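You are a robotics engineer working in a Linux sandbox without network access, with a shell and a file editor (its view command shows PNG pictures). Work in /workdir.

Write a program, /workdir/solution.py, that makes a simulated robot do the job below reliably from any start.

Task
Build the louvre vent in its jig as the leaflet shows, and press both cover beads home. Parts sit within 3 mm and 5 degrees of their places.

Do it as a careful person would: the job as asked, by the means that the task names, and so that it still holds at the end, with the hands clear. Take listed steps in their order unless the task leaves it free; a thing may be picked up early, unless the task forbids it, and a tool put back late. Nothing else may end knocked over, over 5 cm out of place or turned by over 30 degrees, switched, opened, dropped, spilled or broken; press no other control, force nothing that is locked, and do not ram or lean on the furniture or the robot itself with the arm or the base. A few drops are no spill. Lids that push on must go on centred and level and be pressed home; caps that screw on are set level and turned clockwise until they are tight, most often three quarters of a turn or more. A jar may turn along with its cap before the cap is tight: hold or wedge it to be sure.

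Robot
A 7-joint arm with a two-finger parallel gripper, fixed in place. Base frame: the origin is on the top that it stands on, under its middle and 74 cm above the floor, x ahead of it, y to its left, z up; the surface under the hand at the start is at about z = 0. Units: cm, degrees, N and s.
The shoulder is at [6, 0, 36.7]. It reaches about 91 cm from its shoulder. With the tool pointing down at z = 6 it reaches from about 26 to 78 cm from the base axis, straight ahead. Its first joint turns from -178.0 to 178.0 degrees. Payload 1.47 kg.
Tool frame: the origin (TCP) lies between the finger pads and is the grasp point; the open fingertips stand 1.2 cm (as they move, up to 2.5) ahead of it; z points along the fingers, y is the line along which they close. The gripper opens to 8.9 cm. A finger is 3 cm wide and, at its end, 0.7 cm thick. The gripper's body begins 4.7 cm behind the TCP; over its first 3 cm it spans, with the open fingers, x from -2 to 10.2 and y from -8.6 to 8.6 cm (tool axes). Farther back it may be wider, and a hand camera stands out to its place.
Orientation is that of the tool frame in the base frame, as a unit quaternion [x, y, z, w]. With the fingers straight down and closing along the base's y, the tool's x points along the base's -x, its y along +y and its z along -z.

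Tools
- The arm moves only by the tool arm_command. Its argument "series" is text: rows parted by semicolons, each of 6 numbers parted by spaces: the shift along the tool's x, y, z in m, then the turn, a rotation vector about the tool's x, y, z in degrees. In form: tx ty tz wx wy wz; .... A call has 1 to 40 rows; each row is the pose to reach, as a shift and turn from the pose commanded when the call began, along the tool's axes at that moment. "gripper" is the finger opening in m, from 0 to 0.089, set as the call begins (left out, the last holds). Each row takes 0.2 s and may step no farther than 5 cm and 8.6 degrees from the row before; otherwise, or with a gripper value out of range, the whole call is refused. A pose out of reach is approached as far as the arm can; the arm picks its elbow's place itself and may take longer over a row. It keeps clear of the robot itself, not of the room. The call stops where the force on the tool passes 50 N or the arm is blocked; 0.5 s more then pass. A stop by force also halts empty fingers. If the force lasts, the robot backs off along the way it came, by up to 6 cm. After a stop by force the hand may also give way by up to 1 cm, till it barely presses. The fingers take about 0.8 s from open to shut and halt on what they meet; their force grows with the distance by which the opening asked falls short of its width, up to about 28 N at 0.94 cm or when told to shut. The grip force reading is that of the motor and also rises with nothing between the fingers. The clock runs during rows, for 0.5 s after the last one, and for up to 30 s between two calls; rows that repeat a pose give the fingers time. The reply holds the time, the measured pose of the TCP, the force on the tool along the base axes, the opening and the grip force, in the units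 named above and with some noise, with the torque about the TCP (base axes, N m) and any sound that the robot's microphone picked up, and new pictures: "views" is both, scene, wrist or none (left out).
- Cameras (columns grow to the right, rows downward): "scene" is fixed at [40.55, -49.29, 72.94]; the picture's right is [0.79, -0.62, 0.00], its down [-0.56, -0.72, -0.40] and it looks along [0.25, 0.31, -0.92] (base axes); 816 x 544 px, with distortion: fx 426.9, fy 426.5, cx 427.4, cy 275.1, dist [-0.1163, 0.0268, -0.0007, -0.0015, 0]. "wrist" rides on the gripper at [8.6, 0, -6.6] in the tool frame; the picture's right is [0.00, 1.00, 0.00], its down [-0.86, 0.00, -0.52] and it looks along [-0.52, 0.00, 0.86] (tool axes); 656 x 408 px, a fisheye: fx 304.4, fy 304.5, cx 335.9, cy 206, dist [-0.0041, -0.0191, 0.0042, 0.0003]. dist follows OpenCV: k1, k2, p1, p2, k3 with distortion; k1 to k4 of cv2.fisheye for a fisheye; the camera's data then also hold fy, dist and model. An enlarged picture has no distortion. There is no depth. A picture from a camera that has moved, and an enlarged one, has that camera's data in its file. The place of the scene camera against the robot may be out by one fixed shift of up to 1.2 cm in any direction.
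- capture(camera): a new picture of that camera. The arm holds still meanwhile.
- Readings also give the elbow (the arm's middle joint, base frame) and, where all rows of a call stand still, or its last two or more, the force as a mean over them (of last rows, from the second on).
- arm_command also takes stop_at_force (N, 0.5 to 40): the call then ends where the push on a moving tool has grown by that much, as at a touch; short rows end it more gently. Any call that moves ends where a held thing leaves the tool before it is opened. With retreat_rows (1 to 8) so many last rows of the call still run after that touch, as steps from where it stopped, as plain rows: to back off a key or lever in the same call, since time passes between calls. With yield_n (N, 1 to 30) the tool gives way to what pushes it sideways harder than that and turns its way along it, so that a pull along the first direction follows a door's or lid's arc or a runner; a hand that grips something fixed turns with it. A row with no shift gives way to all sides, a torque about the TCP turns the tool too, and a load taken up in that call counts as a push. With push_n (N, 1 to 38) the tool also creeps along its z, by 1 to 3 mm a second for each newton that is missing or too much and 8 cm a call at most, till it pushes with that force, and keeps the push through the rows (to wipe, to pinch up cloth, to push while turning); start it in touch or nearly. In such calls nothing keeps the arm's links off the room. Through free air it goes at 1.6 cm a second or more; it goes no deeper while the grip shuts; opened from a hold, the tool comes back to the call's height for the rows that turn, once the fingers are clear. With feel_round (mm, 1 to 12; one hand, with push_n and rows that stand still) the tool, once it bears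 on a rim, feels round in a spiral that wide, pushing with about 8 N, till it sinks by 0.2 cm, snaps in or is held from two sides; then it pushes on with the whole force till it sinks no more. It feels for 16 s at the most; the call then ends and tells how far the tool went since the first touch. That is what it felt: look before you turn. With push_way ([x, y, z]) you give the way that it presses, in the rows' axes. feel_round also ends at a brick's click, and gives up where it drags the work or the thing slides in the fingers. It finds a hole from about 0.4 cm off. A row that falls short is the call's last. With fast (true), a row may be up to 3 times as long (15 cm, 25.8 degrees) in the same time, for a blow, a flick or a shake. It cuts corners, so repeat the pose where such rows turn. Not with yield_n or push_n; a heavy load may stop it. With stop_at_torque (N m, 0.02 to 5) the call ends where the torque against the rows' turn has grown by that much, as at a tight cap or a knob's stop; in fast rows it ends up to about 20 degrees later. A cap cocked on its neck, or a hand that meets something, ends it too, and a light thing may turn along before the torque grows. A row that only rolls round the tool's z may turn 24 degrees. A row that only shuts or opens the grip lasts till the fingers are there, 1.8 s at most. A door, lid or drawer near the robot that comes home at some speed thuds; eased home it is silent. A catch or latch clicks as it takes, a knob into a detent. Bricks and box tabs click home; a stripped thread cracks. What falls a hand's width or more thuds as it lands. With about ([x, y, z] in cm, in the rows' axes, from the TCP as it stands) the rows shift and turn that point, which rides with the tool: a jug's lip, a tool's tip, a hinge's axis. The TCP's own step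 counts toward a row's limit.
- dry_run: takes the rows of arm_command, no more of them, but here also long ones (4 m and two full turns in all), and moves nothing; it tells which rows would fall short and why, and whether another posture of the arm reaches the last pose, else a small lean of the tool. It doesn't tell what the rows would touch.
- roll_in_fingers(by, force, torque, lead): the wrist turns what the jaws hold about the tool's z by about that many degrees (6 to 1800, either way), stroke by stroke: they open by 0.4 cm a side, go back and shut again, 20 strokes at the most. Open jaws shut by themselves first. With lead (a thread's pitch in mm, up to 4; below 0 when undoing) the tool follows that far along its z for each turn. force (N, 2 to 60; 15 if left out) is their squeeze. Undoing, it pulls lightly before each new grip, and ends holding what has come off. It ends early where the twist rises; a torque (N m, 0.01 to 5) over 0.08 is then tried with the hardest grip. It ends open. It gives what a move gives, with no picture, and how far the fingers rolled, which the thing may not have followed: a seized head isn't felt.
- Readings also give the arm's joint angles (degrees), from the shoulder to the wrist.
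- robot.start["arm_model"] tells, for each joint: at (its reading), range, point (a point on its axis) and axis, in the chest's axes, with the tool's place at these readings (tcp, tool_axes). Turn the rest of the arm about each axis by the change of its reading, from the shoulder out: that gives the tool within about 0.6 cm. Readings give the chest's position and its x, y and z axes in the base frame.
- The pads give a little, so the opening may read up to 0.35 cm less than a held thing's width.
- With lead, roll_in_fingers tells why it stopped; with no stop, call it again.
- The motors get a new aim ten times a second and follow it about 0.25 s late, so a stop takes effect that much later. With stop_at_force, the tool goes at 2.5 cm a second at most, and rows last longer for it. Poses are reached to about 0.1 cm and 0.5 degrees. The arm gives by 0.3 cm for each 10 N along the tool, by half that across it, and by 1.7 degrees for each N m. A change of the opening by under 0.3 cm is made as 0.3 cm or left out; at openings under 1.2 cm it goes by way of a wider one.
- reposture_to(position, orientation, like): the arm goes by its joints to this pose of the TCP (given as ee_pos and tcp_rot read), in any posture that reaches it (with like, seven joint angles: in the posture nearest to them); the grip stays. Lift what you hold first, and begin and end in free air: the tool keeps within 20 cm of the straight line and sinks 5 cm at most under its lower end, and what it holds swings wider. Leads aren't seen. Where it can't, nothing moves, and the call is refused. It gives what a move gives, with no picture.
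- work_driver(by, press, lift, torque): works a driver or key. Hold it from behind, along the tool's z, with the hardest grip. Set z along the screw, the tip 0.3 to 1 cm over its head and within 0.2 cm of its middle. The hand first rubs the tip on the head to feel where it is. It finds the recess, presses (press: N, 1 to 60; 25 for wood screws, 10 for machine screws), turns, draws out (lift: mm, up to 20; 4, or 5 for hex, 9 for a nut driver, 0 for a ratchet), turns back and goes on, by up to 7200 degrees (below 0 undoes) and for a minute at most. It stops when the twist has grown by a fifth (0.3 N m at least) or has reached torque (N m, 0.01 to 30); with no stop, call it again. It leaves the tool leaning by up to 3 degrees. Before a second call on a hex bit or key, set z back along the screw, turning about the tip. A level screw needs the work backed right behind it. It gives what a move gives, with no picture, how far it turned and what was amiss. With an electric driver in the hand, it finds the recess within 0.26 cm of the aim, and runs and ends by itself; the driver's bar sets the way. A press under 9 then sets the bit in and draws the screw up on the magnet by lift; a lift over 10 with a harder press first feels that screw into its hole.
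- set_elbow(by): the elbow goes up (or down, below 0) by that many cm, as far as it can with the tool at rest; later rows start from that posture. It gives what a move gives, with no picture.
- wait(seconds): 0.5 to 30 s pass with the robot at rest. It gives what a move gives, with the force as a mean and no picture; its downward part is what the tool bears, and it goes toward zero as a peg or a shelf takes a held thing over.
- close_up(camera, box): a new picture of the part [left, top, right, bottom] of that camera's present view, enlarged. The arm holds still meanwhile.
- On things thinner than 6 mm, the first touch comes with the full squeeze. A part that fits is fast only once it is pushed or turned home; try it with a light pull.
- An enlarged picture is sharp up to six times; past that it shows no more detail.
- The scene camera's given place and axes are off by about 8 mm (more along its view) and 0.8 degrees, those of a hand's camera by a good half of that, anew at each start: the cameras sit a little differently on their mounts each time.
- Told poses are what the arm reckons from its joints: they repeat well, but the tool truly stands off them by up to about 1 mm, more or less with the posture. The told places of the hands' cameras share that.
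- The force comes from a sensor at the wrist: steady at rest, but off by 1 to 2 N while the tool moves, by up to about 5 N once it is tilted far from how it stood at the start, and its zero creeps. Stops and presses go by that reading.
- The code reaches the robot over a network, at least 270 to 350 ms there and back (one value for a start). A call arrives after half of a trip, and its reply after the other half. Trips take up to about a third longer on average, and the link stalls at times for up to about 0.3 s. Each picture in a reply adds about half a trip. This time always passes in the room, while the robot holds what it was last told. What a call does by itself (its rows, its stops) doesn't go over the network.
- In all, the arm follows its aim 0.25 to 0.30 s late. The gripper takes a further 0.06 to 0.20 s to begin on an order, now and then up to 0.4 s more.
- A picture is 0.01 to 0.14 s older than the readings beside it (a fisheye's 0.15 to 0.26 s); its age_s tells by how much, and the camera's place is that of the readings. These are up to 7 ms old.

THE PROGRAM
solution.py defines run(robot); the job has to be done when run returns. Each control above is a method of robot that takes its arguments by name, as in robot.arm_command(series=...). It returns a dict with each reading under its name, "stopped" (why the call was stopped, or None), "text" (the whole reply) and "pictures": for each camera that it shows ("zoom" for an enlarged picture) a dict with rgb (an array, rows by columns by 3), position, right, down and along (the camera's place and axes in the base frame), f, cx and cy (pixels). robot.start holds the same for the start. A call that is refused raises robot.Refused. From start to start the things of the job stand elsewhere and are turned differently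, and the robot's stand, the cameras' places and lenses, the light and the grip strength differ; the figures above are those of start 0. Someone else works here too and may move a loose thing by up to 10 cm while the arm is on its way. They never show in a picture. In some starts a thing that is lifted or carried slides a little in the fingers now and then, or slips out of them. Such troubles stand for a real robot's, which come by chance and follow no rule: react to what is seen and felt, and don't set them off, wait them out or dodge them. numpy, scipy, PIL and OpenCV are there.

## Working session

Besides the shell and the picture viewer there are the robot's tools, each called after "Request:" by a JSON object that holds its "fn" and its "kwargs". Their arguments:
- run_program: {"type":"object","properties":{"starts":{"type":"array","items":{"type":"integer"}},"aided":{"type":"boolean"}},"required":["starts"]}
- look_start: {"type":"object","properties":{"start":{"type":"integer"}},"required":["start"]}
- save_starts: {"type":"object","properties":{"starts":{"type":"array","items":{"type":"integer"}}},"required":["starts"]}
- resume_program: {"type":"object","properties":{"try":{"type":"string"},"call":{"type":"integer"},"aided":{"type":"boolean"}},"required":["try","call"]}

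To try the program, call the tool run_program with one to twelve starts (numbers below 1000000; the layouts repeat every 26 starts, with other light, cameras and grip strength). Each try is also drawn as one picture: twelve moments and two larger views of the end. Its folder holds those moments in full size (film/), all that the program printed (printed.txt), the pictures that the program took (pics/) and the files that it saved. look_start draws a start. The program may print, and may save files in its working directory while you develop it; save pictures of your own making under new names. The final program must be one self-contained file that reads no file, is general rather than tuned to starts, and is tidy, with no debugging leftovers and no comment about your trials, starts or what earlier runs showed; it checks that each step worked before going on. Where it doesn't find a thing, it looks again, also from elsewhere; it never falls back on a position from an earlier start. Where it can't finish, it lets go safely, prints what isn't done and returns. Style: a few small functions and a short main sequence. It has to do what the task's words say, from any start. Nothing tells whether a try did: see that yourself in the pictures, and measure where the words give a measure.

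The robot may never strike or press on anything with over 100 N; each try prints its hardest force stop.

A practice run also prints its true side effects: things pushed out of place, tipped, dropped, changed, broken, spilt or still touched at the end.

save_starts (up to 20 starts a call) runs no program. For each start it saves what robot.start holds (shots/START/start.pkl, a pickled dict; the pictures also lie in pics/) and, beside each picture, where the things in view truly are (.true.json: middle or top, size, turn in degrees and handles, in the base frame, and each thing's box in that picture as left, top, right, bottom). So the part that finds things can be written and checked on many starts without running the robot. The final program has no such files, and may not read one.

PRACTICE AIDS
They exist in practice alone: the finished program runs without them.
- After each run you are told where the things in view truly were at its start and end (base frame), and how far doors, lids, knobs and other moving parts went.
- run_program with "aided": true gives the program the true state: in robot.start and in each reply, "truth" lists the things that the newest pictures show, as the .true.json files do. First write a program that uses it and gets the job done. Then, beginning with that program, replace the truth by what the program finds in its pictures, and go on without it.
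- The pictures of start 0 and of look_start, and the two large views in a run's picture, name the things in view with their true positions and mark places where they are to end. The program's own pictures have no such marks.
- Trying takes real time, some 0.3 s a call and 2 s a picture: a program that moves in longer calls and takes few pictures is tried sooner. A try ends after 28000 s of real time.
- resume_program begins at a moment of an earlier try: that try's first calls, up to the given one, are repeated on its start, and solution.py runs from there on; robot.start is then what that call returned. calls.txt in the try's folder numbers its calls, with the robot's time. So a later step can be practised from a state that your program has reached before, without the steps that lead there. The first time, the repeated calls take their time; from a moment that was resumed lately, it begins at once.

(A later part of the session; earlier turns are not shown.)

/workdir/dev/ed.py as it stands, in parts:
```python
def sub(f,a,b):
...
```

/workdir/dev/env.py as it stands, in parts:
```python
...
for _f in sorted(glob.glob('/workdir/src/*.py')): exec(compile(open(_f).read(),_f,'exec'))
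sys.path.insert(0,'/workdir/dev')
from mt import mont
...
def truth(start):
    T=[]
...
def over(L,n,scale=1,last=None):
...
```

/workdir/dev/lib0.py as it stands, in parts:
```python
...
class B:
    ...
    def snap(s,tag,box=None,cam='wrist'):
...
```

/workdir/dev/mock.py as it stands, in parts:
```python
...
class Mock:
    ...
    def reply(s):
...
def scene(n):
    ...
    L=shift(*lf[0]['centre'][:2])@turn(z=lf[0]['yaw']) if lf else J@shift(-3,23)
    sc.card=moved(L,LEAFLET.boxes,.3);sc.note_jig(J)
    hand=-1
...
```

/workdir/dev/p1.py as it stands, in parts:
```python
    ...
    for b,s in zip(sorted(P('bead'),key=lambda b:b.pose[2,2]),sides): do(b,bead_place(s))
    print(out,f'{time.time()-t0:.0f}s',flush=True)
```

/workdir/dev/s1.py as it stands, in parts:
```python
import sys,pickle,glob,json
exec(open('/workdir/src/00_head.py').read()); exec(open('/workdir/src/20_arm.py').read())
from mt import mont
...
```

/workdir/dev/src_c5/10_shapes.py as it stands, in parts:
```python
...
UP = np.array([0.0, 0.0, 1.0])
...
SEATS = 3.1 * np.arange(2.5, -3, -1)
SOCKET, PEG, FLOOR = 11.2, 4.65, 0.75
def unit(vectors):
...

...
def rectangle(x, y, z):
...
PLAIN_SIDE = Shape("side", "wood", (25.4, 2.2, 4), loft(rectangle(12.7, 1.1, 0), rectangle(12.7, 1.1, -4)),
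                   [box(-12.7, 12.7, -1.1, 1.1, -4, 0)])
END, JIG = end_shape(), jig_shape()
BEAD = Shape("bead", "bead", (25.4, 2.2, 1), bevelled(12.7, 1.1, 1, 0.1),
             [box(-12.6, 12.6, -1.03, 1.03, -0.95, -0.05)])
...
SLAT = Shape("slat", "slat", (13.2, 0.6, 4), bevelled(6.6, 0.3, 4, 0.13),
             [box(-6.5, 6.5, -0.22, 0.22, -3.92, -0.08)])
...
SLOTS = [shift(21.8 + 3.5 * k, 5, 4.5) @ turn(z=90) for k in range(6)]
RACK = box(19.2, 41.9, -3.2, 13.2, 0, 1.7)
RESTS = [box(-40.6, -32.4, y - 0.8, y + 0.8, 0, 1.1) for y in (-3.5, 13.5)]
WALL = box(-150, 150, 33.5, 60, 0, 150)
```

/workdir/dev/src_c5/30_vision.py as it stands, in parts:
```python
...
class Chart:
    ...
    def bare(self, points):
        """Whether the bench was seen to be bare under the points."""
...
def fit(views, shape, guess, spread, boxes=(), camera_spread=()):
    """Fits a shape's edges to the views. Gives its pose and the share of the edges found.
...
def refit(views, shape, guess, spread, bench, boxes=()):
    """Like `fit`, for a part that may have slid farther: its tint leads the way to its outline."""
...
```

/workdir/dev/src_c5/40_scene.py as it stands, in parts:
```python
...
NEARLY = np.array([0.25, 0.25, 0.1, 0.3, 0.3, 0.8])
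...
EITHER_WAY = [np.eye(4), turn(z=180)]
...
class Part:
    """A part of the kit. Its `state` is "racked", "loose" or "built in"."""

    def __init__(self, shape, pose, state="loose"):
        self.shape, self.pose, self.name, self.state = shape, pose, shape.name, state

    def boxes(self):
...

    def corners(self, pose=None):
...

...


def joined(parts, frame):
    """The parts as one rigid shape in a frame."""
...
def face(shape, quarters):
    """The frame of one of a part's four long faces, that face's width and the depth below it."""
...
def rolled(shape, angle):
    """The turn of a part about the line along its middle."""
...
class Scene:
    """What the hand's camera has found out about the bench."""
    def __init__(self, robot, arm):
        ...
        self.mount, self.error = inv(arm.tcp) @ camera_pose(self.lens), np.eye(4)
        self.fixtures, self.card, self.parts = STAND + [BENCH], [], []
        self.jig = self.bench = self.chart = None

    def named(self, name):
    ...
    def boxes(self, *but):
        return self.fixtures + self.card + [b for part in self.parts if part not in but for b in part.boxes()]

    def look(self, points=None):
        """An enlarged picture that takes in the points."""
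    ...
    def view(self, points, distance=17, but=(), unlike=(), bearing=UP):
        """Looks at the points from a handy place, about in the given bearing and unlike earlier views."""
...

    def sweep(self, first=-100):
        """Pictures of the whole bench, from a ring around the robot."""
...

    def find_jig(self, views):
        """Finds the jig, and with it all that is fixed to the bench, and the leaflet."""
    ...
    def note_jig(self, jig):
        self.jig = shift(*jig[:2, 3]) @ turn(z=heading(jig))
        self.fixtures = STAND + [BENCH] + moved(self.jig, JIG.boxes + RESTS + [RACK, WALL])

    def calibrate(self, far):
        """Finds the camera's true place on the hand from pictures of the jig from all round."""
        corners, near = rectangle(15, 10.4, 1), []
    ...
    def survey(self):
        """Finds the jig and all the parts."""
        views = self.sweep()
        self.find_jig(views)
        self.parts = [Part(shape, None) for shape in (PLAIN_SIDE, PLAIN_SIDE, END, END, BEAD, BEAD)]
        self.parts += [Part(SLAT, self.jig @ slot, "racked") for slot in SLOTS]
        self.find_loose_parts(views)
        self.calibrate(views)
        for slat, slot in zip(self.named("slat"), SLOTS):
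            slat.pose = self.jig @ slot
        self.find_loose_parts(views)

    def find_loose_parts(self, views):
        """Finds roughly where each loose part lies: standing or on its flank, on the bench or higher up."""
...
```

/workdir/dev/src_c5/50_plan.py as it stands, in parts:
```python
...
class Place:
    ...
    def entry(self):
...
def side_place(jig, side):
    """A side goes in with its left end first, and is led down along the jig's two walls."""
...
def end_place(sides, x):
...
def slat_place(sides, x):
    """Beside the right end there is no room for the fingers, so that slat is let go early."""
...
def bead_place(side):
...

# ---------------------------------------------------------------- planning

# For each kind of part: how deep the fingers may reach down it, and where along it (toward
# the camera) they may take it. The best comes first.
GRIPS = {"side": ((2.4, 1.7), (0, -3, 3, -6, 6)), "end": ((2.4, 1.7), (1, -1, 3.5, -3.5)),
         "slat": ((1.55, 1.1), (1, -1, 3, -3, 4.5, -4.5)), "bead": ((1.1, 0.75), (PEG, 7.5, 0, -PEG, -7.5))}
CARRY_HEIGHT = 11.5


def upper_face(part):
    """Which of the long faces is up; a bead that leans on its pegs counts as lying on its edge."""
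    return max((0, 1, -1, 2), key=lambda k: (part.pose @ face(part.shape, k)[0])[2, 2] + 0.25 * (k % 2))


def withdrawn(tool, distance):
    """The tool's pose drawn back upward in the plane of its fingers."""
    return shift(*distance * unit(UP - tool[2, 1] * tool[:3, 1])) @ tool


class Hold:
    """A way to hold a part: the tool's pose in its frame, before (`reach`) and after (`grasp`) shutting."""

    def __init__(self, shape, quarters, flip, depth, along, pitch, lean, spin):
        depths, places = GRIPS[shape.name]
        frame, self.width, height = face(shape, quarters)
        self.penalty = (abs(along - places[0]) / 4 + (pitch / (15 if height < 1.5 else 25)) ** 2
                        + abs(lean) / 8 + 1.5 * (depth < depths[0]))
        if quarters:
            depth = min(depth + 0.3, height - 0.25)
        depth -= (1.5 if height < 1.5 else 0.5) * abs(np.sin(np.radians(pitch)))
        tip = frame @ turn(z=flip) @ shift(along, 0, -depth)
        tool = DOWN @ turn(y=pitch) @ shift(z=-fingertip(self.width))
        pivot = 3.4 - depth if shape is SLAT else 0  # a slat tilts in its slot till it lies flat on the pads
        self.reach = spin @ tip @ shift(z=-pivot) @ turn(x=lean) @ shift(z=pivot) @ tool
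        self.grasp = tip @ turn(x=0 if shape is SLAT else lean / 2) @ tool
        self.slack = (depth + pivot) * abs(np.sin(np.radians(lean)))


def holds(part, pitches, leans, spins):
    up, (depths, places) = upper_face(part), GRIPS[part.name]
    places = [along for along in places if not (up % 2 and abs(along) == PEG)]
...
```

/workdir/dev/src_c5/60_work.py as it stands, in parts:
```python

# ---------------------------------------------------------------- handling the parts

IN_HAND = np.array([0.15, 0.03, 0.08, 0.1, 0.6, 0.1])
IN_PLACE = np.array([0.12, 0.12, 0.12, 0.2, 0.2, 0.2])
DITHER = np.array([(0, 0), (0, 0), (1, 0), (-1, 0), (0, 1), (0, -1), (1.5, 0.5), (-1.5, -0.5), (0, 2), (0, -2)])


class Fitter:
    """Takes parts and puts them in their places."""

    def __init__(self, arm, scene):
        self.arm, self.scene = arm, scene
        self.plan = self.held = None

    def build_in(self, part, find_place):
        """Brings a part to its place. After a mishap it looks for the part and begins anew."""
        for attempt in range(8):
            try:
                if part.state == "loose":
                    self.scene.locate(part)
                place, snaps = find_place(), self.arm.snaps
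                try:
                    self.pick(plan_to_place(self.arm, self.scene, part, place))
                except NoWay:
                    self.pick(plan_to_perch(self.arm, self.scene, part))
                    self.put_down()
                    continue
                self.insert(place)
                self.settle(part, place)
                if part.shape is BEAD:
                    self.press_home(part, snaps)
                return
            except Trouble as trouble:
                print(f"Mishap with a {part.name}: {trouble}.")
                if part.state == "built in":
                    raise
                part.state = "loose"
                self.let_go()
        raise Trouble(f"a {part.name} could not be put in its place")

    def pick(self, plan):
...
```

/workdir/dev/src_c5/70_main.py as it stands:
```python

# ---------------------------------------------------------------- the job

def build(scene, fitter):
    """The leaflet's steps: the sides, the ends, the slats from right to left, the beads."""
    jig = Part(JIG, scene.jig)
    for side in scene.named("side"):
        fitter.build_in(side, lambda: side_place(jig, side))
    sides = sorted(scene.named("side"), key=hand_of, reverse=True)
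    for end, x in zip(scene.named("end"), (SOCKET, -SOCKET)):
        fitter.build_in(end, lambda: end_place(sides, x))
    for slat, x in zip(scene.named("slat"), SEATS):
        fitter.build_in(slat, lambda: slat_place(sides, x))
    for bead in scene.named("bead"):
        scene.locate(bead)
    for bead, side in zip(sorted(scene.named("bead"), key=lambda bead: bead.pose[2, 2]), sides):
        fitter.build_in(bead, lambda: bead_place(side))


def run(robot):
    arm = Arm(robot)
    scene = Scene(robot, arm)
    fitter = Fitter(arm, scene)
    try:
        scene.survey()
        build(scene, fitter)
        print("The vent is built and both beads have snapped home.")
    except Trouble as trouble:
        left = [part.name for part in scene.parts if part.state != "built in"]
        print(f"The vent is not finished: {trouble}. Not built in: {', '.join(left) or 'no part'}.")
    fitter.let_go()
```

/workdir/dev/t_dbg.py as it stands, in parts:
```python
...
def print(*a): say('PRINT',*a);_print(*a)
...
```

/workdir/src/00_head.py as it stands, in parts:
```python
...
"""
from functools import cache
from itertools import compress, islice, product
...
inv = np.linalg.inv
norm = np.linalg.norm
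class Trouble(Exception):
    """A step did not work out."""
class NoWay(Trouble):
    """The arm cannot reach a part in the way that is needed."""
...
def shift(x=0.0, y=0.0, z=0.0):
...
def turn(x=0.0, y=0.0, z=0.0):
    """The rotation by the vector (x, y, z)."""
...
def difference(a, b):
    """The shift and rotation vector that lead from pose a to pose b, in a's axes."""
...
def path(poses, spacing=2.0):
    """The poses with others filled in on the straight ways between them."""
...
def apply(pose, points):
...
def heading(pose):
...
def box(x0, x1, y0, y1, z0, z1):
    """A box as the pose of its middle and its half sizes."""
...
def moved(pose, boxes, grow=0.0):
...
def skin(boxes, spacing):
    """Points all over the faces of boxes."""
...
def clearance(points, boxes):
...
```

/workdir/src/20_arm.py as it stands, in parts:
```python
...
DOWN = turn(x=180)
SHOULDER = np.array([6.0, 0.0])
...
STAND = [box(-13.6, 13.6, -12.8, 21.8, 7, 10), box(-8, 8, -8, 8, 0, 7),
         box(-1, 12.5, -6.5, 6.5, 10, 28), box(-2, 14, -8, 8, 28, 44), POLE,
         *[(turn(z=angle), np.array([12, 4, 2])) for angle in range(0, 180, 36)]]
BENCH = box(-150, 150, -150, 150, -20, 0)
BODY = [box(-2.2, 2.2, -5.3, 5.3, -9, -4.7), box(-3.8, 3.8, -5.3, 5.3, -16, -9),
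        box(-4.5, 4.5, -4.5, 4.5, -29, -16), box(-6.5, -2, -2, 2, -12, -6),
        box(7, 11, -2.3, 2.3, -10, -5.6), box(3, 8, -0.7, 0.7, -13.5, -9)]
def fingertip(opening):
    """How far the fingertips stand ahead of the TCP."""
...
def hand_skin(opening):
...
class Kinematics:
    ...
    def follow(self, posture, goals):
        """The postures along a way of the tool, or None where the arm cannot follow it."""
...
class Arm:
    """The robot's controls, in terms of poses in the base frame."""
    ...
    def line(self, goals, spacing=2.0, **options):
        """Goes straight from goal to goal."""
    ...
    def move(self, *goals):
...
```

```bash
cd /workdir && cat > /tmp/e2.py <<'E'
import sys;sys.path.insert(0,'/workdir/dev')
from ed import sub
s=open('/workdir/src/50_plan.py').read()
i=s.index('# ---------------------------------------------------------------- planning')
s=s[:i]+'''# ---------------------------------------------------------------- planning

# For each kind of part: how deep the fingers may reach down it, and where along it (toward
# the camera) they may take it. The best comes first.
GRIPS = {"side": ((2.4, 1.7), (0, -3, 3, -6, 6)), "end": ((2.4, 1.7), (1, -1, 3.5, -3.5)),
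         "slat": ((1.55, 1.1), (1, -1, 3, -3, 4.5, -4.5)), "bead": ((1.1, 0.75), (PEG, 7.5, 0, -PEG, -7.5))}
PITCHES = range(-45, 46, 15)
CARRY_HEIGHT = 11.5


def sine(angle):
    return abs(np.sin(np.radians(angle)))


def upper_face(part):
    """Which of the long faces is up; a bead that leans on its pegs counts as lying on its edge."""
    return max((0, 1, -1, 2), key=lambda k: (part.pose @ face(part.shape, k)[0])[2, 2] + 0.25 * (k % 2))


def symmetries(shape):
    """The turns after which a part fits its place as before."""
    spins = EITHER_WAY[:1 if shape.name == "side" else 2]
    return spins + [spin @ rolled(shape, 180) for spin in spins if shape in (END, SLAT)]


class Hold:
    """A way to hold a part from one face: the tool's pose in its frame, before (`reach`) and after (`grasp`) shutting."""

    def __init__(self, shape, quarters, flip, depth, along, pitch, lean, spin):
        depths, places = GRIPS[shape.name]
        frame, self.width, height = face(shape, quarters)
        self.penalty = (abs(along - places[0]) / 4 + (pitch / (15 if height < 1.5 else 25)) ** 2
                        + abs(lean) / 8 + 1.5 * (depth < depths[0]))
        self.margin = 0.2 if height > 0.8 else -0.05
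        depth -= (1.5 if height < 1.5 else 0.5) * sine(pitch)
        if quarters:
            depth = min(depth + 0.3, height - max(0.08, self.margin + 0.05) - 1.5 * sine(pitch))
        tip = frame @ turn(z=flip) @ shift(along, 0, -depth)
        tool = DOWN @ turn(y=pitch) @ shift(z=-fingertip(self.width))
        in_slot = shape is SLAT and not quarters  # there it tilts till it lies flat on the pads
        pivot = (3.4 - depth) * in_slot
        self.reach = spin @ tip @ shift(z=-pivot) @ turn(x=lean) @ shift(z=pivot) @ tool
        self.grasp = tip @ turn(x=0 if in_slot else lean / 2) @ tool
        self.slack, self.bite = (depth + pivot) * sine(lean), depth + sine(pitch) - self.width / 2 * sine(lean)
        self.back = apply(turn(y=-pitch), -UP)
        doubt = abs(lean) * (not in_slot) * np.array([0, 0.015, 0.01, 0.35, 0, 0])
        self.doubt, self.axes = doubt, [0, 2, 1, 3, 5, 4] if quarters % 2 else list(range(6))

    def withdrawn(self, tool, distance):
        """The tool's pose drawn back from the face."""
        return tool @ shift(*distance * self.back)


def holds(part, quarters, leans, spins):
    """The holds on a face that get enough of the part, and come neither from below nor lying over."""
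    depths, places = GRIPS[part.name]
    places = [along for along in places if not (quarters % 2 and abs(along) == PEG)]
    choices = [Hold(part.shape, quarters, *choice) for choice in product((0, 180), depths, places, PITCHES, leans, spins)]
    return [hold for hold in choices for upward in [part.pose[2] @ hold.reach]
            if hold.bite > 0.25 and abs(upward[1]) < 0.85 and upward[2] < 0.1]


def raised(pose, part):
    """The part's pose lifted to the carrying height."""
    return shift(z=max(0, CARRY_HEIGHT - part.corners(pose)[:, 2].min())) @ pose


def exits(part, boxes):
    """Ways for a part from where it lies to the carrying height: straight up, or out sideways first."""
    low = shift(z=2.1) @ part.pose
    ways = [[low, raised(low, part)]]
    for distance, angle in product((3, 6, 9, 13), range(0, 360, 45)):
        out = shift(*apply(turn(z=heading(low) + angle), [distance, 0, 0])) @ low
        ways.append([low, out, raised(out, part)])
    points = skin(part.shape.boxes, 1.0)
    for way in ways:
        if clearance(np.array([apply(p, points) for p in path(way, 1.0)]), boxes) > 0.3:
            yield [part.pose] + way


class Plan:
    """How to take a part, and the way on which it is put down again.

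    `entries` are the ways to choose from, each a list of the part's poses, with a penalty.
    After mishaps with the part, chance has a say, so that a bad choice is not made again and again.
    """

    def __init__(self, arm, scene, part, choices, entries):
        self.arm, self.part, self.boxes = arm, part, scene.boxes(part)
        self.exits = list(islice(exits(part, self.boxes), 4))
        if choices and entries and self.exits:
            postures, costs = arm.kinematics.postures([part.pose @ hold.reach for hold in choices])
            costs = costs[:, 0] + [hold.penalty + arm.random.uniform(0, part.mishaps / 2) for hold in choices]
            if len(entries) == 1:
                costs += arm.kinematics.postures([entries[0][0][-1] @ hold.grasp for hold in choices])[1][:, 0]
            for k in np.argsort(costs)[:np.isfinite(costs).sum()]:
                self.hold = choices[k]
                if self.can_pick(postures[k]) and self.can_place(entries):
                    return
        raise NoWay(f"there is no way to take the {part.name} from where it lies")

    def can_pick(self, postures):
        hold, tool = self.hold, self.part.pose @ self.hold.reach
        if clearance(apply(inv(hold.grasp), skin(self.part.shape.boxes, 1)), BODY) < 0.6:
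            return False
        for gap in (0.7, 0.35):
            self.opening = hold.width + 2 * (gap + hold.slack)
            self.pick_posture = self.passable([tool, hold.withdrawn(tool, 8)], postures, self.opening, hold.margin)
            for way in self.exits if self.pick_posture is not None else []:
                self.exit = [pose @ hold.reach for pose in way]
                if self.passable(self.exit, [self.pick_posture], hold.width, hold.margin) is not None:
                    return True
        return False

    def can_place(self, entries):
        grasp, opening = self.hold.grasp, self.hold.width + 0.7
        entries = [(entry, penalty) for entry, penalty in entries if self.free([entry[-1] @ grasp], opening, 0)]
        if entries:
            postures, costs = self.arm.kinematics.postures([entry[-1] @ grasp for entry, _ in entries])
            costs = costs[:, 0] + [penalty for _, penalty in entries]
            for k in np.argsort(costs)[:np.isfinite(costs).sum()]:
                self.entry = [raised(entries[k][0][0], self.part), *entries[k][0]]
                way = [pose @ grasp for pose in self.entry[::-1]]
                self.place_posture = self.passable([self.hold.withdrawn(way[0], 8), *way], postures[k], opening, 0)
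                if self.place_posture is not None:
                    return True
        return False

    def free(self, poses, opening, margin):
        points = hand_skin(round(opening, 1))
        return all(clearance(apply(pose, points), self.boxes) >= margin for pose in poses)

    def passable(self, way, postures, opening, margin):
        """The arm's posture at the end of a way of the tool, or None if it cannot go that way."""
        if self.free(path(way), opening, margin):
            for posture in postures:
                followed = self.arm.kinematics.follow(posture, path(way))
                if followed is not None and self.arm.limb_room(followed, self.boxes).min() > 0.5:
                    return followed[-1]


def plan_to_place(arm, scene, part, place):
    """A plan that takes a part by its top straight to its place."""
    leans = (0, -7, 7, -13, 13) if part.shape is SLAT else (0,)
    choices = [] if part.shape is BEAD and upper_face(part) else holds(part, 0, leans, symmetries(part.shape))
    return Plan(arm, scene, part, choices, [(place.entry(), 0)])


def bead_perches(scene, bead):
    """Where a bead has room for its pegs: on the vent's two ends, on its two sides or on the rests."""
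    slope = 4 * any(other.state == "built in" for other in scene.named("bead"))
    frames = [shift(-0.3, across, 4.8) for across in (-2.5, 0, 2.5)]
    frames += [shift(at, 8.2, 4.8) @ turn(x=-slope) @ shift(y=across - 8.2) @ turn(z=90)
               for at in (-8.8, *SEATS - 0.3) for across in (-4.3, 0, 4.3)]
    frames += [shift(at, 5, 1.1) @ turn(z=90) for at in (-38.5, -36.5, -34.5)]
    frames, patch = [scene.jig @ frame for frame in frames], skin([box(-12.7, 12.7, -2, 2, 0.2, 10)], 1)
    return [frame @ spin for frame in frames for spin in EITHER_WAY
            if norm(frame[:2, 3] - SHOULDER) < 60 and clearance(apply(frame, patch), scene.boxes(bead)) > 0]


def bench_perches(scene, part, length, width):
    """Frames on the bare bench, within easy reach, each in the middle of a free patch of this size."""
    patch, boxes = skin([box(-length / 2, length / 2, -width / 2, width / 2, 0.2, 14)], 1), scene.boxes(part)
    frames = [shift(*SHOULDER) @ turn(z=bearing) @ shift(reach) @ turn(z=yaw)
              for bearing, reach, yaw in product(range(-100, 101, 10), (30, 38, 46, 54), (0, 90)[:1 + (length > width)])]
    return [frame for frame in frames if scene.chart.bare(apply(frame, patch)) and clearance(apply(frame, patch), boxes) > 0]


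def descent(pose, penalty, scene):
    return [shift(z=1.5) @ pose, pose], penalty + norm(pose[:2, 3] - scene.jig[:2, 3]) / 40


def plan_to_perch(arm, scene, part):
    """A plan that puts a part down within easy reach; a bead that has rolled over, a quarter turn nearer to upright.

    That may be let go leaning on an edge, so little that it settles on the face beside it.
    """
    if part.shape is BEAD:
        up, perches, spins = upper_face(part), bead_perches(scene, part), EITHER_WAY[:1]
    else:
        up, spins = 0, symmetries(part.shape)[::2]
        perches = [frame @ spin for frame in bench_perches(scene, part, *part.shape.size[:2] + (2, 7)) for spin in EITHER_WAY]
    entries = []
    for quarters in (1, -1) if up == 2 else (0,):
        frame, width, depth = face(part.shape, quarters)
        tipping = np.degrees(np.arctan2(width, depth))
        for perch, share in product(perches, (-0.75, -0.55, 0.55, 0.75) if up else (0,)):
            edge = np.copysign(width / 2, share)
            pose = perch @ shift(y=-edge) @ turn(x=share * tipping) @ shift(0, edge, depth) @ inv(frame)
            entries.append(descent(pose, abs(share) * 3, scene))
    return Plan(arm, scene, part, holds(part, up, range(-24, 25, 8), spins), entries)


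def plan_to_stand(arm, scene, part):
    """A plan that stands a fallen part on its end, with its top face turned where the hand can take it."""
    (length, _, height), boxes = part.shape.size, scene.boxes(part)
    spots = sorted(bench_perches(scene, part, 14, 14), key=lambda spot: norm(spot[:2, 3] - scene.jig[:2, 3]))
    frames = [spot @ turn(z=yaw) for spot, yaw in product(spots[:40], range(0, 360, 45))]
    regrips = [frame @ shift(z=length / 2 + 3.5) @ turn(y=70) @ DOWN @ turn(z=180) for frame in frames]
    postures, costs = arm.kinematics.postures(regrips)
    costs = costs[:, 0] + 9 * (arm.room(postures[:, 0], boxes) < 2.5)
    entries = [descent(frames[k] @ shift(z=length / 2) @ turn(y=90) @ spin @ shift(z=height / 2), costs[k], scene)
               for k in np.argsort(costs)[:100] for spin in EITHER_WAY]
    return Plan(arm, scene, part, holds(part, upper_face(part), (0, -10, 10), EITHER_WAY[:1]), entries)
'''
open('/workdir/src/50_plan.py','w').write(s)

s=open('/workdir/src/60_work.py').read()
s='''

# ---------------------------------------------------------------- handling the parts

IN_HAND = np.array([0.12, 0.08, 0.08, 0.15, 0.4, 0.25])
SLIDING = np.array([0.4, 0.08, 0.4, 0.2, 3, 0.25])
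IN_PLACE = np.array([0.12, 0.12, 0.12, 0.2, 0.2, 0.2])
DITHER = np.array([(0, 0), (0, 0), (1, 0), (-1, 0), (0, 1), (0, -1), (1.5, 0.5), (-1.5, -0.5), (0, 2), (0, -2)])


class Fitter:
    """Takes parts and puts them in their places. `held` is the part's pose in the hand, while there is one."""

    def __init__(self, arm, scene):
        self.arm, self.scene = arm, scene
        self.plan = self.held = None

    def build_in(self, parts, place_for):
        """Brings one of the parts to its place. After a mishap it looks for the part and begins anew."""
        for _ in range(14):
            part = min((part for part in parts if part.state != "built in"), key=lambda part: part.dead_ends)
            try:
                if part.state == "loose":
                    self.scene.locate(part)
                if self.bring(part, place_for(part)):
                    part.state = "built in"
                    return
            except Trouble as trouble:
                print(f"Mishap with a part ({part.name}): {trouble}.")
                part.state, part.mishaps = "loose", part.mishaps + 1
                part.dead_ends += isinstance(trouble, NoWay)
                self.let_go()
        raise Trouble(f"a part ({part.name}) could not be put in its place")

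    def bring(self, part, place):
        """Puts a part in its place or, if it cannot be taken for that, down for a better grip. Tells if it is in."""
        try:
            plan = plan_to_place(self.arm, self.scene, part, place)
        except NoWay:
            self.regrip(part)
            return False
        snaps = self.arm.snaps
        self.pick(plan)
        self.insert(place)
        self.settle(part, place)
        if part.shape is BEAD:
            self.press_home(part, snaps)
        return True

    def regrip(self, part):
        try:
            plan, state = plan_to_perch(self.arm, self.scene, part), "loose"
        except NoWay:
            if part.shape is BEAD:
                raise
            plan, state = plan_to_stand(self.arm, self.scene, part), "parked"
        self.pick(plan)
        self.put_down()
        part.state = state

    def pick(self, plan):
        arm, scene, part, hold = self.arm, self.scene, plan.part, plan.hold
        arm.grip(plan.opening)
        arm.travel(hold.withdrawn(part.pose @ hold.reach, 8), plan.pick_posture, scene.boxes())
        pose, share = fit([scene.look(part.corners())], part.shape, part.pose, NEARLY, scene.boxes(part))
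        if share < 0.55:
            raise Trouble("it is not where it was")
        goal, part.pose, self.plan = pose @ hold.reach, pose, plan
        if arm.touch([hold.withdrawn(goal, 4), goal], spacing=0.5) > 0.3:
            arm.move(hold.withdrawn(arm.aim, 5))
            raise Trouble("the fingers met something on their way down")
        arm.grip(0)
        self.held = inv(hold.grasp)
        if not -0.45 < arm.opening - hold.width < 0.15 + hold.slack:
            self.release()
            raise Trouble("the fingers did not close on it")
        arm.load = moved(self.held, part.shape.boxes)
        plan.exit = [shift(*(goal - plan.exit[0])[:3, 3]) @ pose for pose in plan.exit]
        arm.move(*plan.exit[1:])

    def holding(self):
        return self.held is not None and self.arm.opening > self.plan.hold.width - 0.45

    def check_grip(self):
        self.arm.rest()
        if not self.holding():
            raise Trouble("it has slipped out of the fingers")

    def carry(self):
        """Takes the held part to the beginning of its way down."""
        arm, plan = self.arm, self.plan
        self.check_grip()
        arm.travel(plan.entry[0] @ plan.hold.grasp, plan.place_posture, self.scene.boxes(plan.part))
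        self.check_grip()

    def measure_held(self, views):
        """Finds how the part sits in the fingers, in which it may have slid."""
        shape, hold, guess = self.plan.part.shape, self.plan.hold, self.arm.tcp @ self.held
        firm = fit(views, shape, guess, (IN_HAND + hold.doubt)[hold.axes])
        slid = refit(views, shape, guess, (SLIDING + hold.doubt)[hold.axes], self.scene.bench)
        pose, share = slid if slid[1] > firm[1] + 0.06 else firm
        if share < 0.5:
            raise Trouble("the picture does not show it clearly in the fingers")
        self.held = inv(self.arm.tcp) @ pose

    def release(self):
        arm, plan = self.arm, self.plan
        plan.part.pose, arm.load, self.held = arm.tcp @ self.held, [], None
        arm.grip(max(arm.opening, plan.hold.width + plan.hold.slack) + 0.7)
        arm.move(plan.hold.withdrawn(arm.aim, 8))

    def put_down(self):
        """Sets the held part on the perch of its plan."""
        arm = self.arm
        self.carry()
        self.measure_held([self.scene.look()])
        above, down = (pose @ inv(self.held) for pose in self.plan.entry[1:])
        arm.touch([shift(z=3) @ above, above], spacing=0.5)
        arm.touch([shift(z=-0.6) @ down], 3, 0.12)
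        self.check_grip()
        self.release()

    def let_go(self):
        """Puts back what the hand holds and raises the hand."""
        arm, plan = self.arm, self.plan
        arm.rest()
        if self.holding():
            arm.move(shift(z=max(0, plan.entry[0][2, 3] - (arm.aim @ self.held)[2, 3])) @ arm.aim)
            arm.travel(plan.exit[-1], plan.pick_posture, self.scene.boxes(plan.part))
            arm.touch(plan.exit[-2::-1])
            self.release()
        elif self.held is not None:
            pose = arm.tcp @ self.held
            plan.part.pose = shift(*pose[:2, 3], plan.part.shape.size[2]) @ turn(z=heading(pose))
            arm.load, self.held = [], None
        arm.touch([shift(z=max(1, 16 - arm.aim[2, 3])) @ arm.aim], spacing=0.5)

    def seat_seen(self, views, part, place, boxes):
        """The place as the views show it, from the parts that make it."""
        others = [b for other in self.scene.parts if other not in (part, *place.mates) for b in other.boxes()]
        return fit(views, joined(place.mates, place.pose), place.pose, IN_PLACE, others + boxes)

    def sight(self, place):
        """Looks at the held part and at its place from one spot; gives the place as seen."""
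        arm, scene, part = self.arm, self.scene, self.plan.part
        self.check_grip()
        views = [scene.look()]
        if part.shape is END:
            views.append(scene.look(apply(arm.tcp @ self.held, rectangle(6.7, 2, 0))))
        self.measure_held(views)
        seat, share = self.seat_seen(views, part, place, moved(arm.tcp @ self.held, part.shape.boxes))
        if share < 0.5:
            raise Trouble("the picture does not show its place clearly")
        return seat

    def insert(self, place):
        """Leads the held part into its place and lets it go; where it catches, it takes aim anew."""
        arm = self.arm
        self.carry()
        for miss in DITHER:
            arm.move(place.entry()[0] @ inv(self.held))
            seat = self.sight(place) @ shift(*place.play * miss)
            hover, mouth, *down = (seat @ step @ inv(self.held) for step in place.way)
            arm.move(self.plan.hold.withdrawn(hover, 0.3) @ turn(z=0.7), hover)
            if arm.touch([mouth], 5, 0.15) < 0.3:
                if arm.touch(down, 15, 0.2) < 0.35:
                    self.check_grip()
                    return self.release()
            self.check_grip()
            arm.move(hover)
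        raise Trouble("it does not go in")

    def deviation(self, part, place):
        """How far a part that has been let go stands off its place."""
        self.arm.rest()
        views = [self.scene.look(part.corners(place.pose))]
        seat = self.seat_seen(views, part, place, moved(place.pose, part.shape.boxes))[0]
        fits = [fit(views, part.shape, seat @ shift(z=z), IN_PLACE, self.scene.boxes(part))
                for z in np.arange(0, place.way[-1][2, 3] + 0.7, 0.45)]
        pose, share = max(fits, key=lambda found: found[1])
        off = difference(seat, pose)
        if share < 0.5 or abs(off[:2]).max() > 0.3:
            raise Trouble("it has not stayed in its place")
        return off[2]

    def settle(self, part, place):
        """Checks that a part is down in its place, and pushes it on if it has stopped short."""
        for force in (8, 14, 20, 26):
            proud, part.pose = self.deviation(part, place), place.pose
            if proud < (0.4 if part.shape is BEAD else 0.22):
                return
            if part.shape is BEAD:
                break
            self.push_on(place, proud, force)
        raise Trouble("it does not go all the way down")

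    def fingertips_over(self, spot, height):
        """Brings the shut fingertips above a spot, a frame with z up; gives the tool's pose there."""
        arm, goals, penalties = self.arm, [], []
        for flip, pitch in product((0, 180), PITCHES):
            goals.append(spot @ turn(z=flip) @ shift(z=1.5 * sine(pitch)) @ DOWN @ turn(y=pitch) @ shift(z=-fingertip(0)))
            penalties.append((pitch / 20) ** 2)
        arm.grip(0)
        for k, posture in arm.ranked([shift(z=height) @ goal for goal in goals], penalties):
            if arm.room(posture[None], self.scene.boxes()) > 1 and arm.kinematics.follow(posture, [goals[k]]) is not None:
                arm.travel(shift(z=height) @ goals[k], posture, self.scene.boxes())
                return goals[k]
        raise Trouble("the fingertips cannot get there")

    def push_on(self, place, proud, force):
        """Pushes a part that stands proud along its way in, with the fingertips on its top."""
        arm, axis = self.arm, place.pose[:3, 2]
        top = place.pose[:3, 3] + 0.3 * abs(place.pose[2, 1]) * UP
        goal = self.fingertips_over(shift(*top) @ turn(z=heading(place.pose)), proud + 4)
        arm.move(shift(*(proud + 0.3) * axis + 0.3 * UP) @ goal)
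        arm.touch([shift(*proud * axis) @ goal, shift(*-0.2 * axis) @ goal], force, 0.15)
        arm.move(shift(z=9) @ arm.aim)
        arm.grip(3)

    def press_home(self, bead, snaps):
        """Presses a bead over both its pegs, harder each round, until it has been heard to snap."""
        arm = self.arm
        for deeper in (0, 0.15, 0.3):
            for x in (PEG, -PEG):
                goal = self.fingertips_over(bead.pose @ shift(x), 3)
                if not 0.12 < arm.touch([shift(z=-0.3) @ goal], 5) < 0.85:
                    raise Trouble("the fingertips do not feel it in its place")
                arm.push(-UP, 38)
                if deeper:
                    arm.line([shift(z=-deeper) @ arm.aim], 0.05)
                arm.move(shift(z=3) @ goal)
            if arm.snaps > snaps:
                return
        raise Trouble("it has not snapped home")
'''
open('/workdir/src/60_work.py','w').write(s)
open('/workdir/src/70_main.py','w').write('''

# ---------------------------------------------------------------- the job

def build(scene, fitter):
    """The leaflet's steps: the sides, the ends, the slats from right to left, the beads."""
    for _ in range(2):
        fitter.build_in(scene.named("side"), lambda side: side_place(Part(JIG, scene.jig), side))
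    sides = sorted(scene.named("side"), key=hand_of, reverse=True)
    for x in (SOCKET, -SOCKET):
        fitter.build_in(scene.named("end"), lambda _: end_place(sides, x))
    for x in SEATS:
        fitter.build_in(scene.named("slat"), lambda _: slat_place(sides, x))
    for bead in scene.named("bead"):
        scene.locate(bead)
    beads = sorted(scene.named("bead"), key=lambda bead: bead.pose[2, 2])
    for side in sides:
        fitter.build_in(beads, lambda _: bead_place(side))


def run(robot):
    arm = Arm(robot)
    scene = Scene(robot, arm)
    fitter = Fitter(arm, scene)
    try:
        scene.survey()
        build(scene, fitter)
        print("The vent is built and both beads have snapped home.")
    except Trouble as trouble:
        left = ", ".join(part.name for part in scene.parts if part.state != "built in")
        print(f"The vent is not finished: {trouble}. Not built in: {left}.")
    with suppress(Trouble):
        fitter.let_go()
''')
sub('00_head.py','from functools import cache','from contextlib import suppress\nfrom functools import cache')
sub('40_scene.py','''    """A part of the kit. Its `state` is "racked", "loose" or "built in"."""

    def __init__(self, shape, pose, state="loose"):
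        self.shape, self.pose, self.name, self.state = shape, pose, shape.name, state
''','''    """A part of the kit. It is "loose" (to be looked for), "parked" (in a known spot) or "built in"."""

    def __init__(self, shape, pose=None, state="loose"):
        self.shape, self.pose, self.name, self.state = shape, pose, shape.name, state
        self.mishaps = self.dead_ends = 0
''')
sub('40_scene.py','''        return self.fixtures + self.card + [b for part in self.parts if part not in but for b in part.boxes()]
''','''        found = [part for part in self.parts if part.pose is not None and part not in but]
        return self.fixtures + self.card + [b for part in found for b in part.boxes()]
''')
sub('40_scene.py','''        self.fixtures, self.card, self.parts = STAND + [BENCH], [], []
''','''        self.fixtures, self.card = STAND + [BENCH], []
        self.parts = [Part(shape) for shape in (PLAIN_SIDE, PLAIN_SIDE, END, END, BEAD, BEAD)]
        self.parts += [Part(SLAT, state="parked") for _ in SLOTS]
''')
sub('40_scene.py','''        """Finds the jig and all the parts."""
        views = self.sweep()
        self.find_jig(views)
        self.parts = [Part(shape, None) for shape in (PLAIN_SIDE, PLAIN_SIDE, END, END, BEAD, BEAD)]
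        self.parts += [Part(SLAT, self.jig @ slot, "racked") for slot in SLOTS]
        self.find_loose_parts(views)
        self.calibrate(views)
        for slat, slot in zip(self.named("slat"), SLOTS):
            slat.pose = self.jig @ slot
        self.find_loose_parts(views)
''','''        """Finds the jig and all the parts; if that fails, it looks again from other places."""
        for first in (-100, -113, -106):
            try:
                views = self.sweep(first)
                self.find_jig(views)
                self.find_loose_parts(views)
                self.calibrate(views)
                return self.find_loose_parts(views)
            except Trouble as trouble:
                print(f"Mishap in looking round: {trouble}.")
        raise Trouble("the jig has not been found")
''')
sub('40_scene.py','''    def sweep(self, first=-100):''','''    def sweep(self, first):''')
sub('40_scene.py','''        self.fixtures = STAND + [BENCH] + moved(self.jig, JIG.boxes + RESTS + [RACK, WALL])
''','''        self.fixtures = STAND + [BENCH] + moved(self.jig, JIG.boxes + RESTS + [RACK, WALL])
        for slat, slot in zip(self.named("slat"), SLOTS):
            slat.pose = self.jig @ slot
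''')
E
python3 /tmp/e2.py && ./build.sh && cat > dev/p2.py <<'E'
# full kinematic mock: python3 p2.py [flank|flat|over] layouts...
from mock import *
import env,builtins
G=Fitter.pick.__globals__
mode=sys.argv[1];OUT=[]
G['fit']=lambda views,shape,guess,*a,**k:(guess,1.0)
G['refit']=lambda views,shape,guess,*a,**k:(guess,0.0)
Scene.look=lambda s,points=None:None
def locate(sc,part):
    middle, across = part.corners().mean(0), turn(z=heading(part.pose))[:3, 1]
    points = middle + (part.corners() - middle) * 1.1
    for lean in (-.5,.5): sc.view(points,17,[part],bearing=unit(UP+lean*across))
Scene.locate=locate
Fitter.deviation=lambda s,part,place:difference(place.pose,part.pose)[2]
_pick=Fitter.pick
def pick(s,plan):
    s.arm.robot.width=plan.hold.width;H=plan.hold;T=plan.part.pose@H.reach;E=plan.entry[-1]@H.grasp
    d=f"{plan.part.name[:2]}:{H.penalty:.1f}"
    if H.penalty>1.5: d+=f"(t{np.degrees(np.arccos(-T[2,2])):.0f}>{np.degrees(np.arccos(-E[2,2])):.0f})"
    OUT.append(d+('x' if len(plan.exit)>3 else ''));_pick(s,plan);s.arm.robot.width=0
Fitter.pick=pick
_cmd=Mock.arm_command
def cmd(s,series,gripper=None,**k):
    if gripper is not None: gripper=max(gripper,getattr(s,'width',0)/100)
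    if 'push_n' in k: r=s.reply();r['text']='heard: snap';return r
    return _cmd(s,series,gripper,**k)
Mock.arm_command=cmd
_touch=Arm.touch
Arm.touch=lambda s,goals,force=6,spacing=.3:(_touch(s,goals,force,1.5),0.2)[1]
_push_on=Fitter.push_on
def push_on(s,place,*a): _push_on(s,place,*a);s.plan.part.pose=place.pose
Fitter.push_on=push_on
_pd=Fitter.put_down
def put_down(s):
    _pd(s);part=s.plan.part;e=part.pose=s.plan.entry[-1];OUT.append(f'PARK{difference(s.scene.jig,e)[:2].round()}')
    if abs(e[2,0])<.5:
        k=upper_face(part) if abs(e[2,2])<.5 else 0;F,w,d=face(part.shape,k);m=part.corners().mean(0)
        part.pose=shift(m[0],m[1],part.corners()[:,2].min()+d)@turn(z=heading(e))@inv(F)
Fitter.put_down=put_down
_route=Arm.route
def route(s,p,b):
    t=time.time();r=_route(s,p,b)
    if len(r)>2: OUT.append(f'~{len(r)-2}'+(f'[{time.time()-t:.0f}s]' if time.time()-t>2 else ''))
    return r
Arm.route=route
G['print']=lambda *a:OUT.append('!'+a[0][18:])
def lay(part,k,at=None):
    F,w,d=face(part.shape,k);m=part.corners().mean(0) if at is None else at
    part.pose=shift(m[0],m[1],d+(0 if at is None else at[2]))@turn(z=heading(part.pose))@inv(F);part.state='loose'
for n in map(int,sys.argv[2:]):
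    r,arm,sc=scene(n);sc.chart=type('C',(),{'bare':lambda s,p:True})();t0=time.time();OUT.clear()
    for b,t in zip(sc.named('bead'),[t for t in truth(n) if 'bead' in t['name']]):
        if t['tilt']>20:
            c=shift(*t['centre'][:2])@turn(z=t['yaw'])@turn(x=t['tilt'])@shift(z=.5);b.pose=shift(z=0-b.corners(c)[:,2].min())@c
    if mode!='-':
        lay(sc.named('side')[0],2 if mode=='over' else 1 if n%2 else -1);lay(sc.named('end')[0],1)
        lay(sc.named('slat')[0],1,apply(sc.jig,[20,5,1.7]))
    try: build(sc,Fitter(arm,sc))
    except Trouble as t: OUT.append('FAIL '+str(t))
    builtins.print(n,' '.join(OUT),f'{time.time()-t0:.0f}s',flush=True)
E
cd dev && sed -i 's/    sc.card=moved(L,LEAFLET.boxes,.3);sc.note_jig(J)/    sc.card=moved(L,LEAFLET.boxes,.3);sc.note_jig(J);sc.parts=[]/; s/"racked"/"parked"/' mock.py && export OMP_NUM_THREADS=1 OPENBLAS_NUM_THREADS=1 && (timeout 550 python3 p2.py - 0 3 4 9 14 > /tmp/a0 2>&1 & timeout 550 python3 p2.py - 21 23 25 13 1 > /tmp/a1 2>&1; wait); cat /tmp/a0 /tmp/a1
```

```text
0 ~2 si:1.9(t15>15)x si:1.9(t15>15) en:0.4 ~1 en:1.0 PARK[ 28. -16.] en:0.4 sl:1.5 ~1 sl:1.5 sl:0.0 sl:0.0 sl:0.0 sl:0.0 ~1 be:1.0 ~1 ! (bead): the hand was stopped (None). be:3.2(t15>15) ! (bead): the hand was stopped (None). be:3.2(t15>15) ! (bead): the hand was stopped (None). be:3.2(t15>15) ! (bead): the hand was stopped (None). be:3.2(t15>15) ! (bead): the hand was stopped (None). be:3.2(t15>15) ! (bead): the hand was stopped (None). be:2.5(t15>15) ! (bead): the hand was stopped (None). be:2.5(t15>15) ! (bead): the hand was stopped (None). be:3.2(t15>15) ! (bead): the hand was stopped (None). be:3.2(t15>15) ! (bead): the hand was stopped (None). be:3.2(t15>15) ! (bead): the hand was stopped (None). be:2.5(t15>15) ! (bead): the hand was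 stopped (None). be:1.5 ! (bead): the hand was stopped (None). be:2.5(t15>15) ! (bead): the hand was stopped (None). FAIL a part (bead) could not be put in its place 56s
   MOCK: row unreachable [21.17 11.19 12.36]
   MOCK: row unreachable [21.17 11.19 12.36]
3 si:0.4x ~3 ~1 si:0.4 ~2 en:0.4 en:0.4 ~1 ~1 sl:1.5 ~2 sl:1.5 sl:0.0 sl:0.0 sl:0.0 sl:0.0 be:0.0 ~2 ~1 ! (bead): the hand was stopped (None). ! (bead): there is no way to take the bead from where it lies. be:0.0 ~1 ~1 ! (bead): the hand was stopped (None). ! (bead): there is no way to take the bead from where it lies. ! (bead): there is no way to take the bead from where it lies. ! (bead): there is no way to take the bead from where it lies. ! (bead): there is no way to take the bead from where it lies. ! (bead): there is no way to take the bead from where it lies. ! (bead): there is no way to take the bead from where it lies. ! (bead): there is no way to take the bead from where it lies. ! (bead): there is no way to take the bead from where it lies. ! (bead): there is no way to take the bead from where it lies. ! (bead): there is no way to take the bead from where it lies. ! (bead): there is no way to take the bead from where it lies. FAIL a part (bead) could not be put in its place 34s
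4 si:0.0 si:0.4 ~2 en:0.4 en:0.0 ~1 sl:1.5 ~1 sl:1.5 sl:0.0 sl:0.0 sl:0.0 sl:0.0 ~1 be:0.7 ~1 PARK[ 7. -4.] be:2.2(t0>0) ~1 ! (bead): the hand was stopped (None). be:2.2(t0>0) ~1 ! (bead): the hand was stopped (None). be:2.2(t0>0) ~1 ! (bead): the hand was stopped (None). be:2.2(t0>0) ~1 ! (bead): the hand was stopped (None). be:2.2(t0>0) ~1 ! (bead): the hand was stopped (None). be:3.2(t15>15) ! (bead): the hand was stopped (None). be:2.2(t0>0) ~1 ! (bead): the hand was stopped (None). be:2.2(t0>0) ~1 ! (bead): the hand was stopped (None). be:2.2(t0>0) ~1 ~2 ~1 ! (bead): the hand was stopped (None). be:2.2(t0>0) ~1 ! (bead): the hand was stopped (None). be:2.2(t0>0) ~1 ! (bead): the hand was stopped (None). be:5.5(t15>15) ! (bead): the hand was stopped (None). be:3.2(t15>15) ! (bead): the hand was stopped (None). FAIL a part (bead) could not be put in its place 49s
9 si:0.4 si:0.4 ~2 ~1 en:0.6 ~1 ~1 en:0.9 ~1 ~3 sl:1.5 ~1 sl:1.5 sl:0.0 sl:0.0 sl:0.0 sl:0.0 ~1 be:0.0 ~2 ! (bead): the hand was stopped (None). be:3.2(t15>15) ~2 ~3[3s] ! (bead): the hand was stopped (None). be:3.2(t15>15) ~1 ~3 ! (bead): the hand was stopped (None). be:3.2(t15>15) ~1 ~1 ! (bead): the hand was stopped (None). be:5.5(t30>30) ! (bead): the hand was stopped (None). be:3.2(t15>15) ~2 ~2 ! (bead): the hand was stopped (None). be:5.5(t30>30) ! (bead): the hand was stopped (None). be:3.2(t15>15) ~1 ~2[3s] ! (bead): the hand was stopped (None). be:5.5(t30>30) ! (bead): the hand was stopped (None). be:5.5(t30>30) ! (bead): the hand was stopped (None). be:5.5(t30>30) ! (bead): the hand was stopped (None). be:6.2(t30>30) ~1 ! (bead): the hand was stopped (None). be:5.5(t15>15) ~1 ! (bead): the hand was stopped (None). be:5.5(t30>30) ! (bead): the hand was stopped (None). FAIL a part (bead) could not be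 put in its place 96s
14 ~1 si:2.6(t15>15)x si:0.0 ~2 en:0.4 en:0.4 sl:1.5 ~2 sl:1.5 sl:0.0 sl:0.0 sl:0.0 sl:0.0 ~1 ~1 be:0.0 ~3 ! (bead): the hand was stopped (None). ~2 be:3.2(t15>15) ~1 ~2 ! (bead): the hand was stopped (None). ~2 be:3.2(t15>15) ~1 ~2 ! (bead): the hand was stopped (None). ~2 be:3.2(t15>15) ~1 ~1 ! (bead): the hand was stopped (None). ~2 be:6.2(t30>30) ~1 ! (bead): the hand was stopped (None). ~2 be:3.2(t15>15) ~1 ~1 ! (bead): the hand was stopped (None). ~2 be:5.5(t30>30) ! (bead): the hand was stopped (None). ~1 be:6.2(t30>30) ! (bead): the hand was stopped (None). ~1 be:3.2(t15>15) ~1 ~2 ! (bead): the hand was stopped (None). ~2 be:6.2(t30>30) ! (bead): the hand was stopped (None). ~2 be:6.2(t30>30) ~2 ! (bead): the hand was stopped (None). ~1 be:6.2(t30>30) ! (bead): the hand was stopped (None). ~2 be:6.2(t30>30) ! (bead): the hand was stopped (None). ~2 be:3.2(t15>15) ~1 ~2 ! (bead): the hand was stopped (None). FAIL a part (bead) could not be put in its place 90s
21 ~2 si:0.4 si:0.4 en:0.0 en:0.0 sl:1.9(t15>42) sl:1.5 sl:0.5 sl:1.6(t13>40) sl:2.1(t13>40) ~1 sl:4.0(t20>42) ~1 ~2 be:0.0 ~3 ! (bead): the hand was stopped (None). be:1.5 ! (bead): the hand was stopped (None). be:1.5 ! (bead): the hand was stopped (None). be:1.5 ! (bead): the hand was stopped (None). be:1.5 ! (bead): the hand was stopped (None). be:1.5 ! (bead): the hand was stopped (None). be:1.5 ! (bead): the hand was stopped (None). be:2.2(t0>0) ! (bead): the hand was stopped (None). be:1.5 ! (bead): the hand was stopped (None). be:1.5 ! (bead): the hand was stopped (None). be:1.5 ! (bead): the hand was stopped (None). be:2.2(t0>0) ! (bead): the hand was stopped (None). be:1.5 ! (bead): the hand was stopped (None). be:2.2(t0>0) ! (bead): the hand was stopped (None). FAIL a part (bead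) could not be put in its place 42s
23 si:0.0 si:0.0 en:1.9(t30>30)x ~1 ~2 ~1 en:0.0 ~2 sl:1.9(t15>42) ~2 sl:1.5 sl:0.0 sl:0.0 sl:0.0 ~1 sl:0.0 ~1 ~3 be:2.0(t16>8) ~1 PARK[-2. -4.] be:0.7 ! (bead): the hand was stopped (None). be:1.5 ! (bead): the hand was stopped (None). be:1.5 ! (bead): the hand was stopped (None). be:1.5 ! (bead): the hand was stopped (None). be:1.5 ! (bead): the hand was stopped (None). be:1.5 ! (bead): the hand was stopped (None). be:2.5(t15>15) ! (bead): the hand was stopped (None). be:2.2(t0>0) ! (bead): the hand was stopped (None). be:1.5 ! (bead): the hand was stopped (None). be:2.2(t0>0) ! (bead): the hand was stopped (None). be:1.5 ! (bead): the hand was stopped (None). be:1.5 ! (bead): the hand was stopped (None). be:1.5 ! (bead): the hand was stopped (None). FAIL a part (bead) could not be put in its place 46s
25 si:0.4x ~1 ~2 si:0.4x en:3.0(t24>12) PARK[  6. -23.] en:0.0 en:0.0 sl:1.5 sl:1.5 sl:0.0 sl:0.0 sl:0.0 sl:0.9 be:0.0 ~1 ! (bead): the hand was stopped (None). be:1.5 ! (bead): the hand was stopped (None). be:1.5 ! (bead): the hand was stopped (None). be:1.5 ! (bead): the hand was stopped (None). be:1.5 ! (bead): the hand was stopped (None). be:1.5 ! (bead): the hand was stopped (None). be:1.5 ! (bead): the hand was stopped (None). be:1.5 ! (bead): the hand was stopped (None). be:1.5 ! (bead): the hand was stopped (None). be:1.5 ! (bead): the hand was stopped (None). be:2.5(t15>15) ! (bead): the hand was stopped (None). be:1.5 ! (bead): the hand was stopped (None). be:2.5(t15>15) ! (bead): the hand was stopped (None). be:1.5 ! (bead): the hand was stopped (None). FAIL a part (bead) could not be put in its place 41s
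13 si:1.9(t15>15)x si:1.9(t15>15) en:0.4 en:0.4 sl:1.5 ~1 sl:1.5 sl:0.0 sl:0.0 sl:0.0 sl:0.0 ~1 be:0.7 ~2 PARK[ 0. -4.] be:0.7 PARK[ 0. -4.] be:3.2(t15>15) ! (bead): the hand was stopped (None). be:3.2(t15>15) ! (bead): the hand was stopped (None). be:3.2(t15>15) ! (bead): the hand was stopped (None). be:3.2(t15>15) ! (bead): the hand was stopped (None). be:3.2(t15>15) ! (bead): the hand was stopped (None). be:3.2(t15>15) ! (bead): the hand was stopped (None). be:3.2(t15>15) ! (bead): the hand was stopped (None). be:3.2(t15>15) ! (bead): the hand was stopped (None). be:3.2(t15>15) ! (bead): the hand was stopped (None). be:3.2(t15>15) ! (bead): the hand was stopped (None). be:3.2(t15>15) ! (bead): the hand was stopped (None). be:3.2(t15>15) ! (bead): the hand was stopped (None). FAIL a part (bead) could not be put in its place 55s
1 si:0.4x si:1.1 ~2 en:0.4 en:0.4 ~1 sl:1.5 ~1 sl:1.5 sl:0.0 sl:0.0 sl:0.0 sl:0.0 ~1 be:0.0 ~1 ~1 ! (bead): the hand was stopped (None). ~1 be:4.5(t0>0) ~2 ~2 ! (bead): the hand was stopped (None). ~1 be:4.5(t0>0) ~3 ! (bead): the hand was stopped (None). ~2 be:4.5(t0>0) ~2 ! (bead): the hand was stopped (None). ~1 be:4.5(t0>0) ~2 ! (bead): the hand was stopped (None). ~2 be:4.5(t0>0) ~3 ! (bead): the hand was stopped (None). ~2 be:5.5(t15>15) ! (bead): the hand was stopped (None). ~1 be:4.5(t0>0) ~1 ~3 ! (bead): the hand was stopped (None). ~2 be:4.5(t0>0) ~2 ! (bead): the hand was stopped (None). ~2 be:4.5(t0>0) ~2 ! (bead): the hand was stopped (None). ~1 be:4.5(t0>0) ~3 ! (bead): the hand was stopped (None). ~2 be:5.5(t15>15) ! (bead): the hand was stopped (None). ~1 be:5.5(t15>15) ~3 ! (bead): the hand was stopped (None). ~1 be:4.5(t0>0) ~1 ~3 ! (bead): the hand was stopped (None). FAIL a part (bead) could not be put in its place 97s
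```

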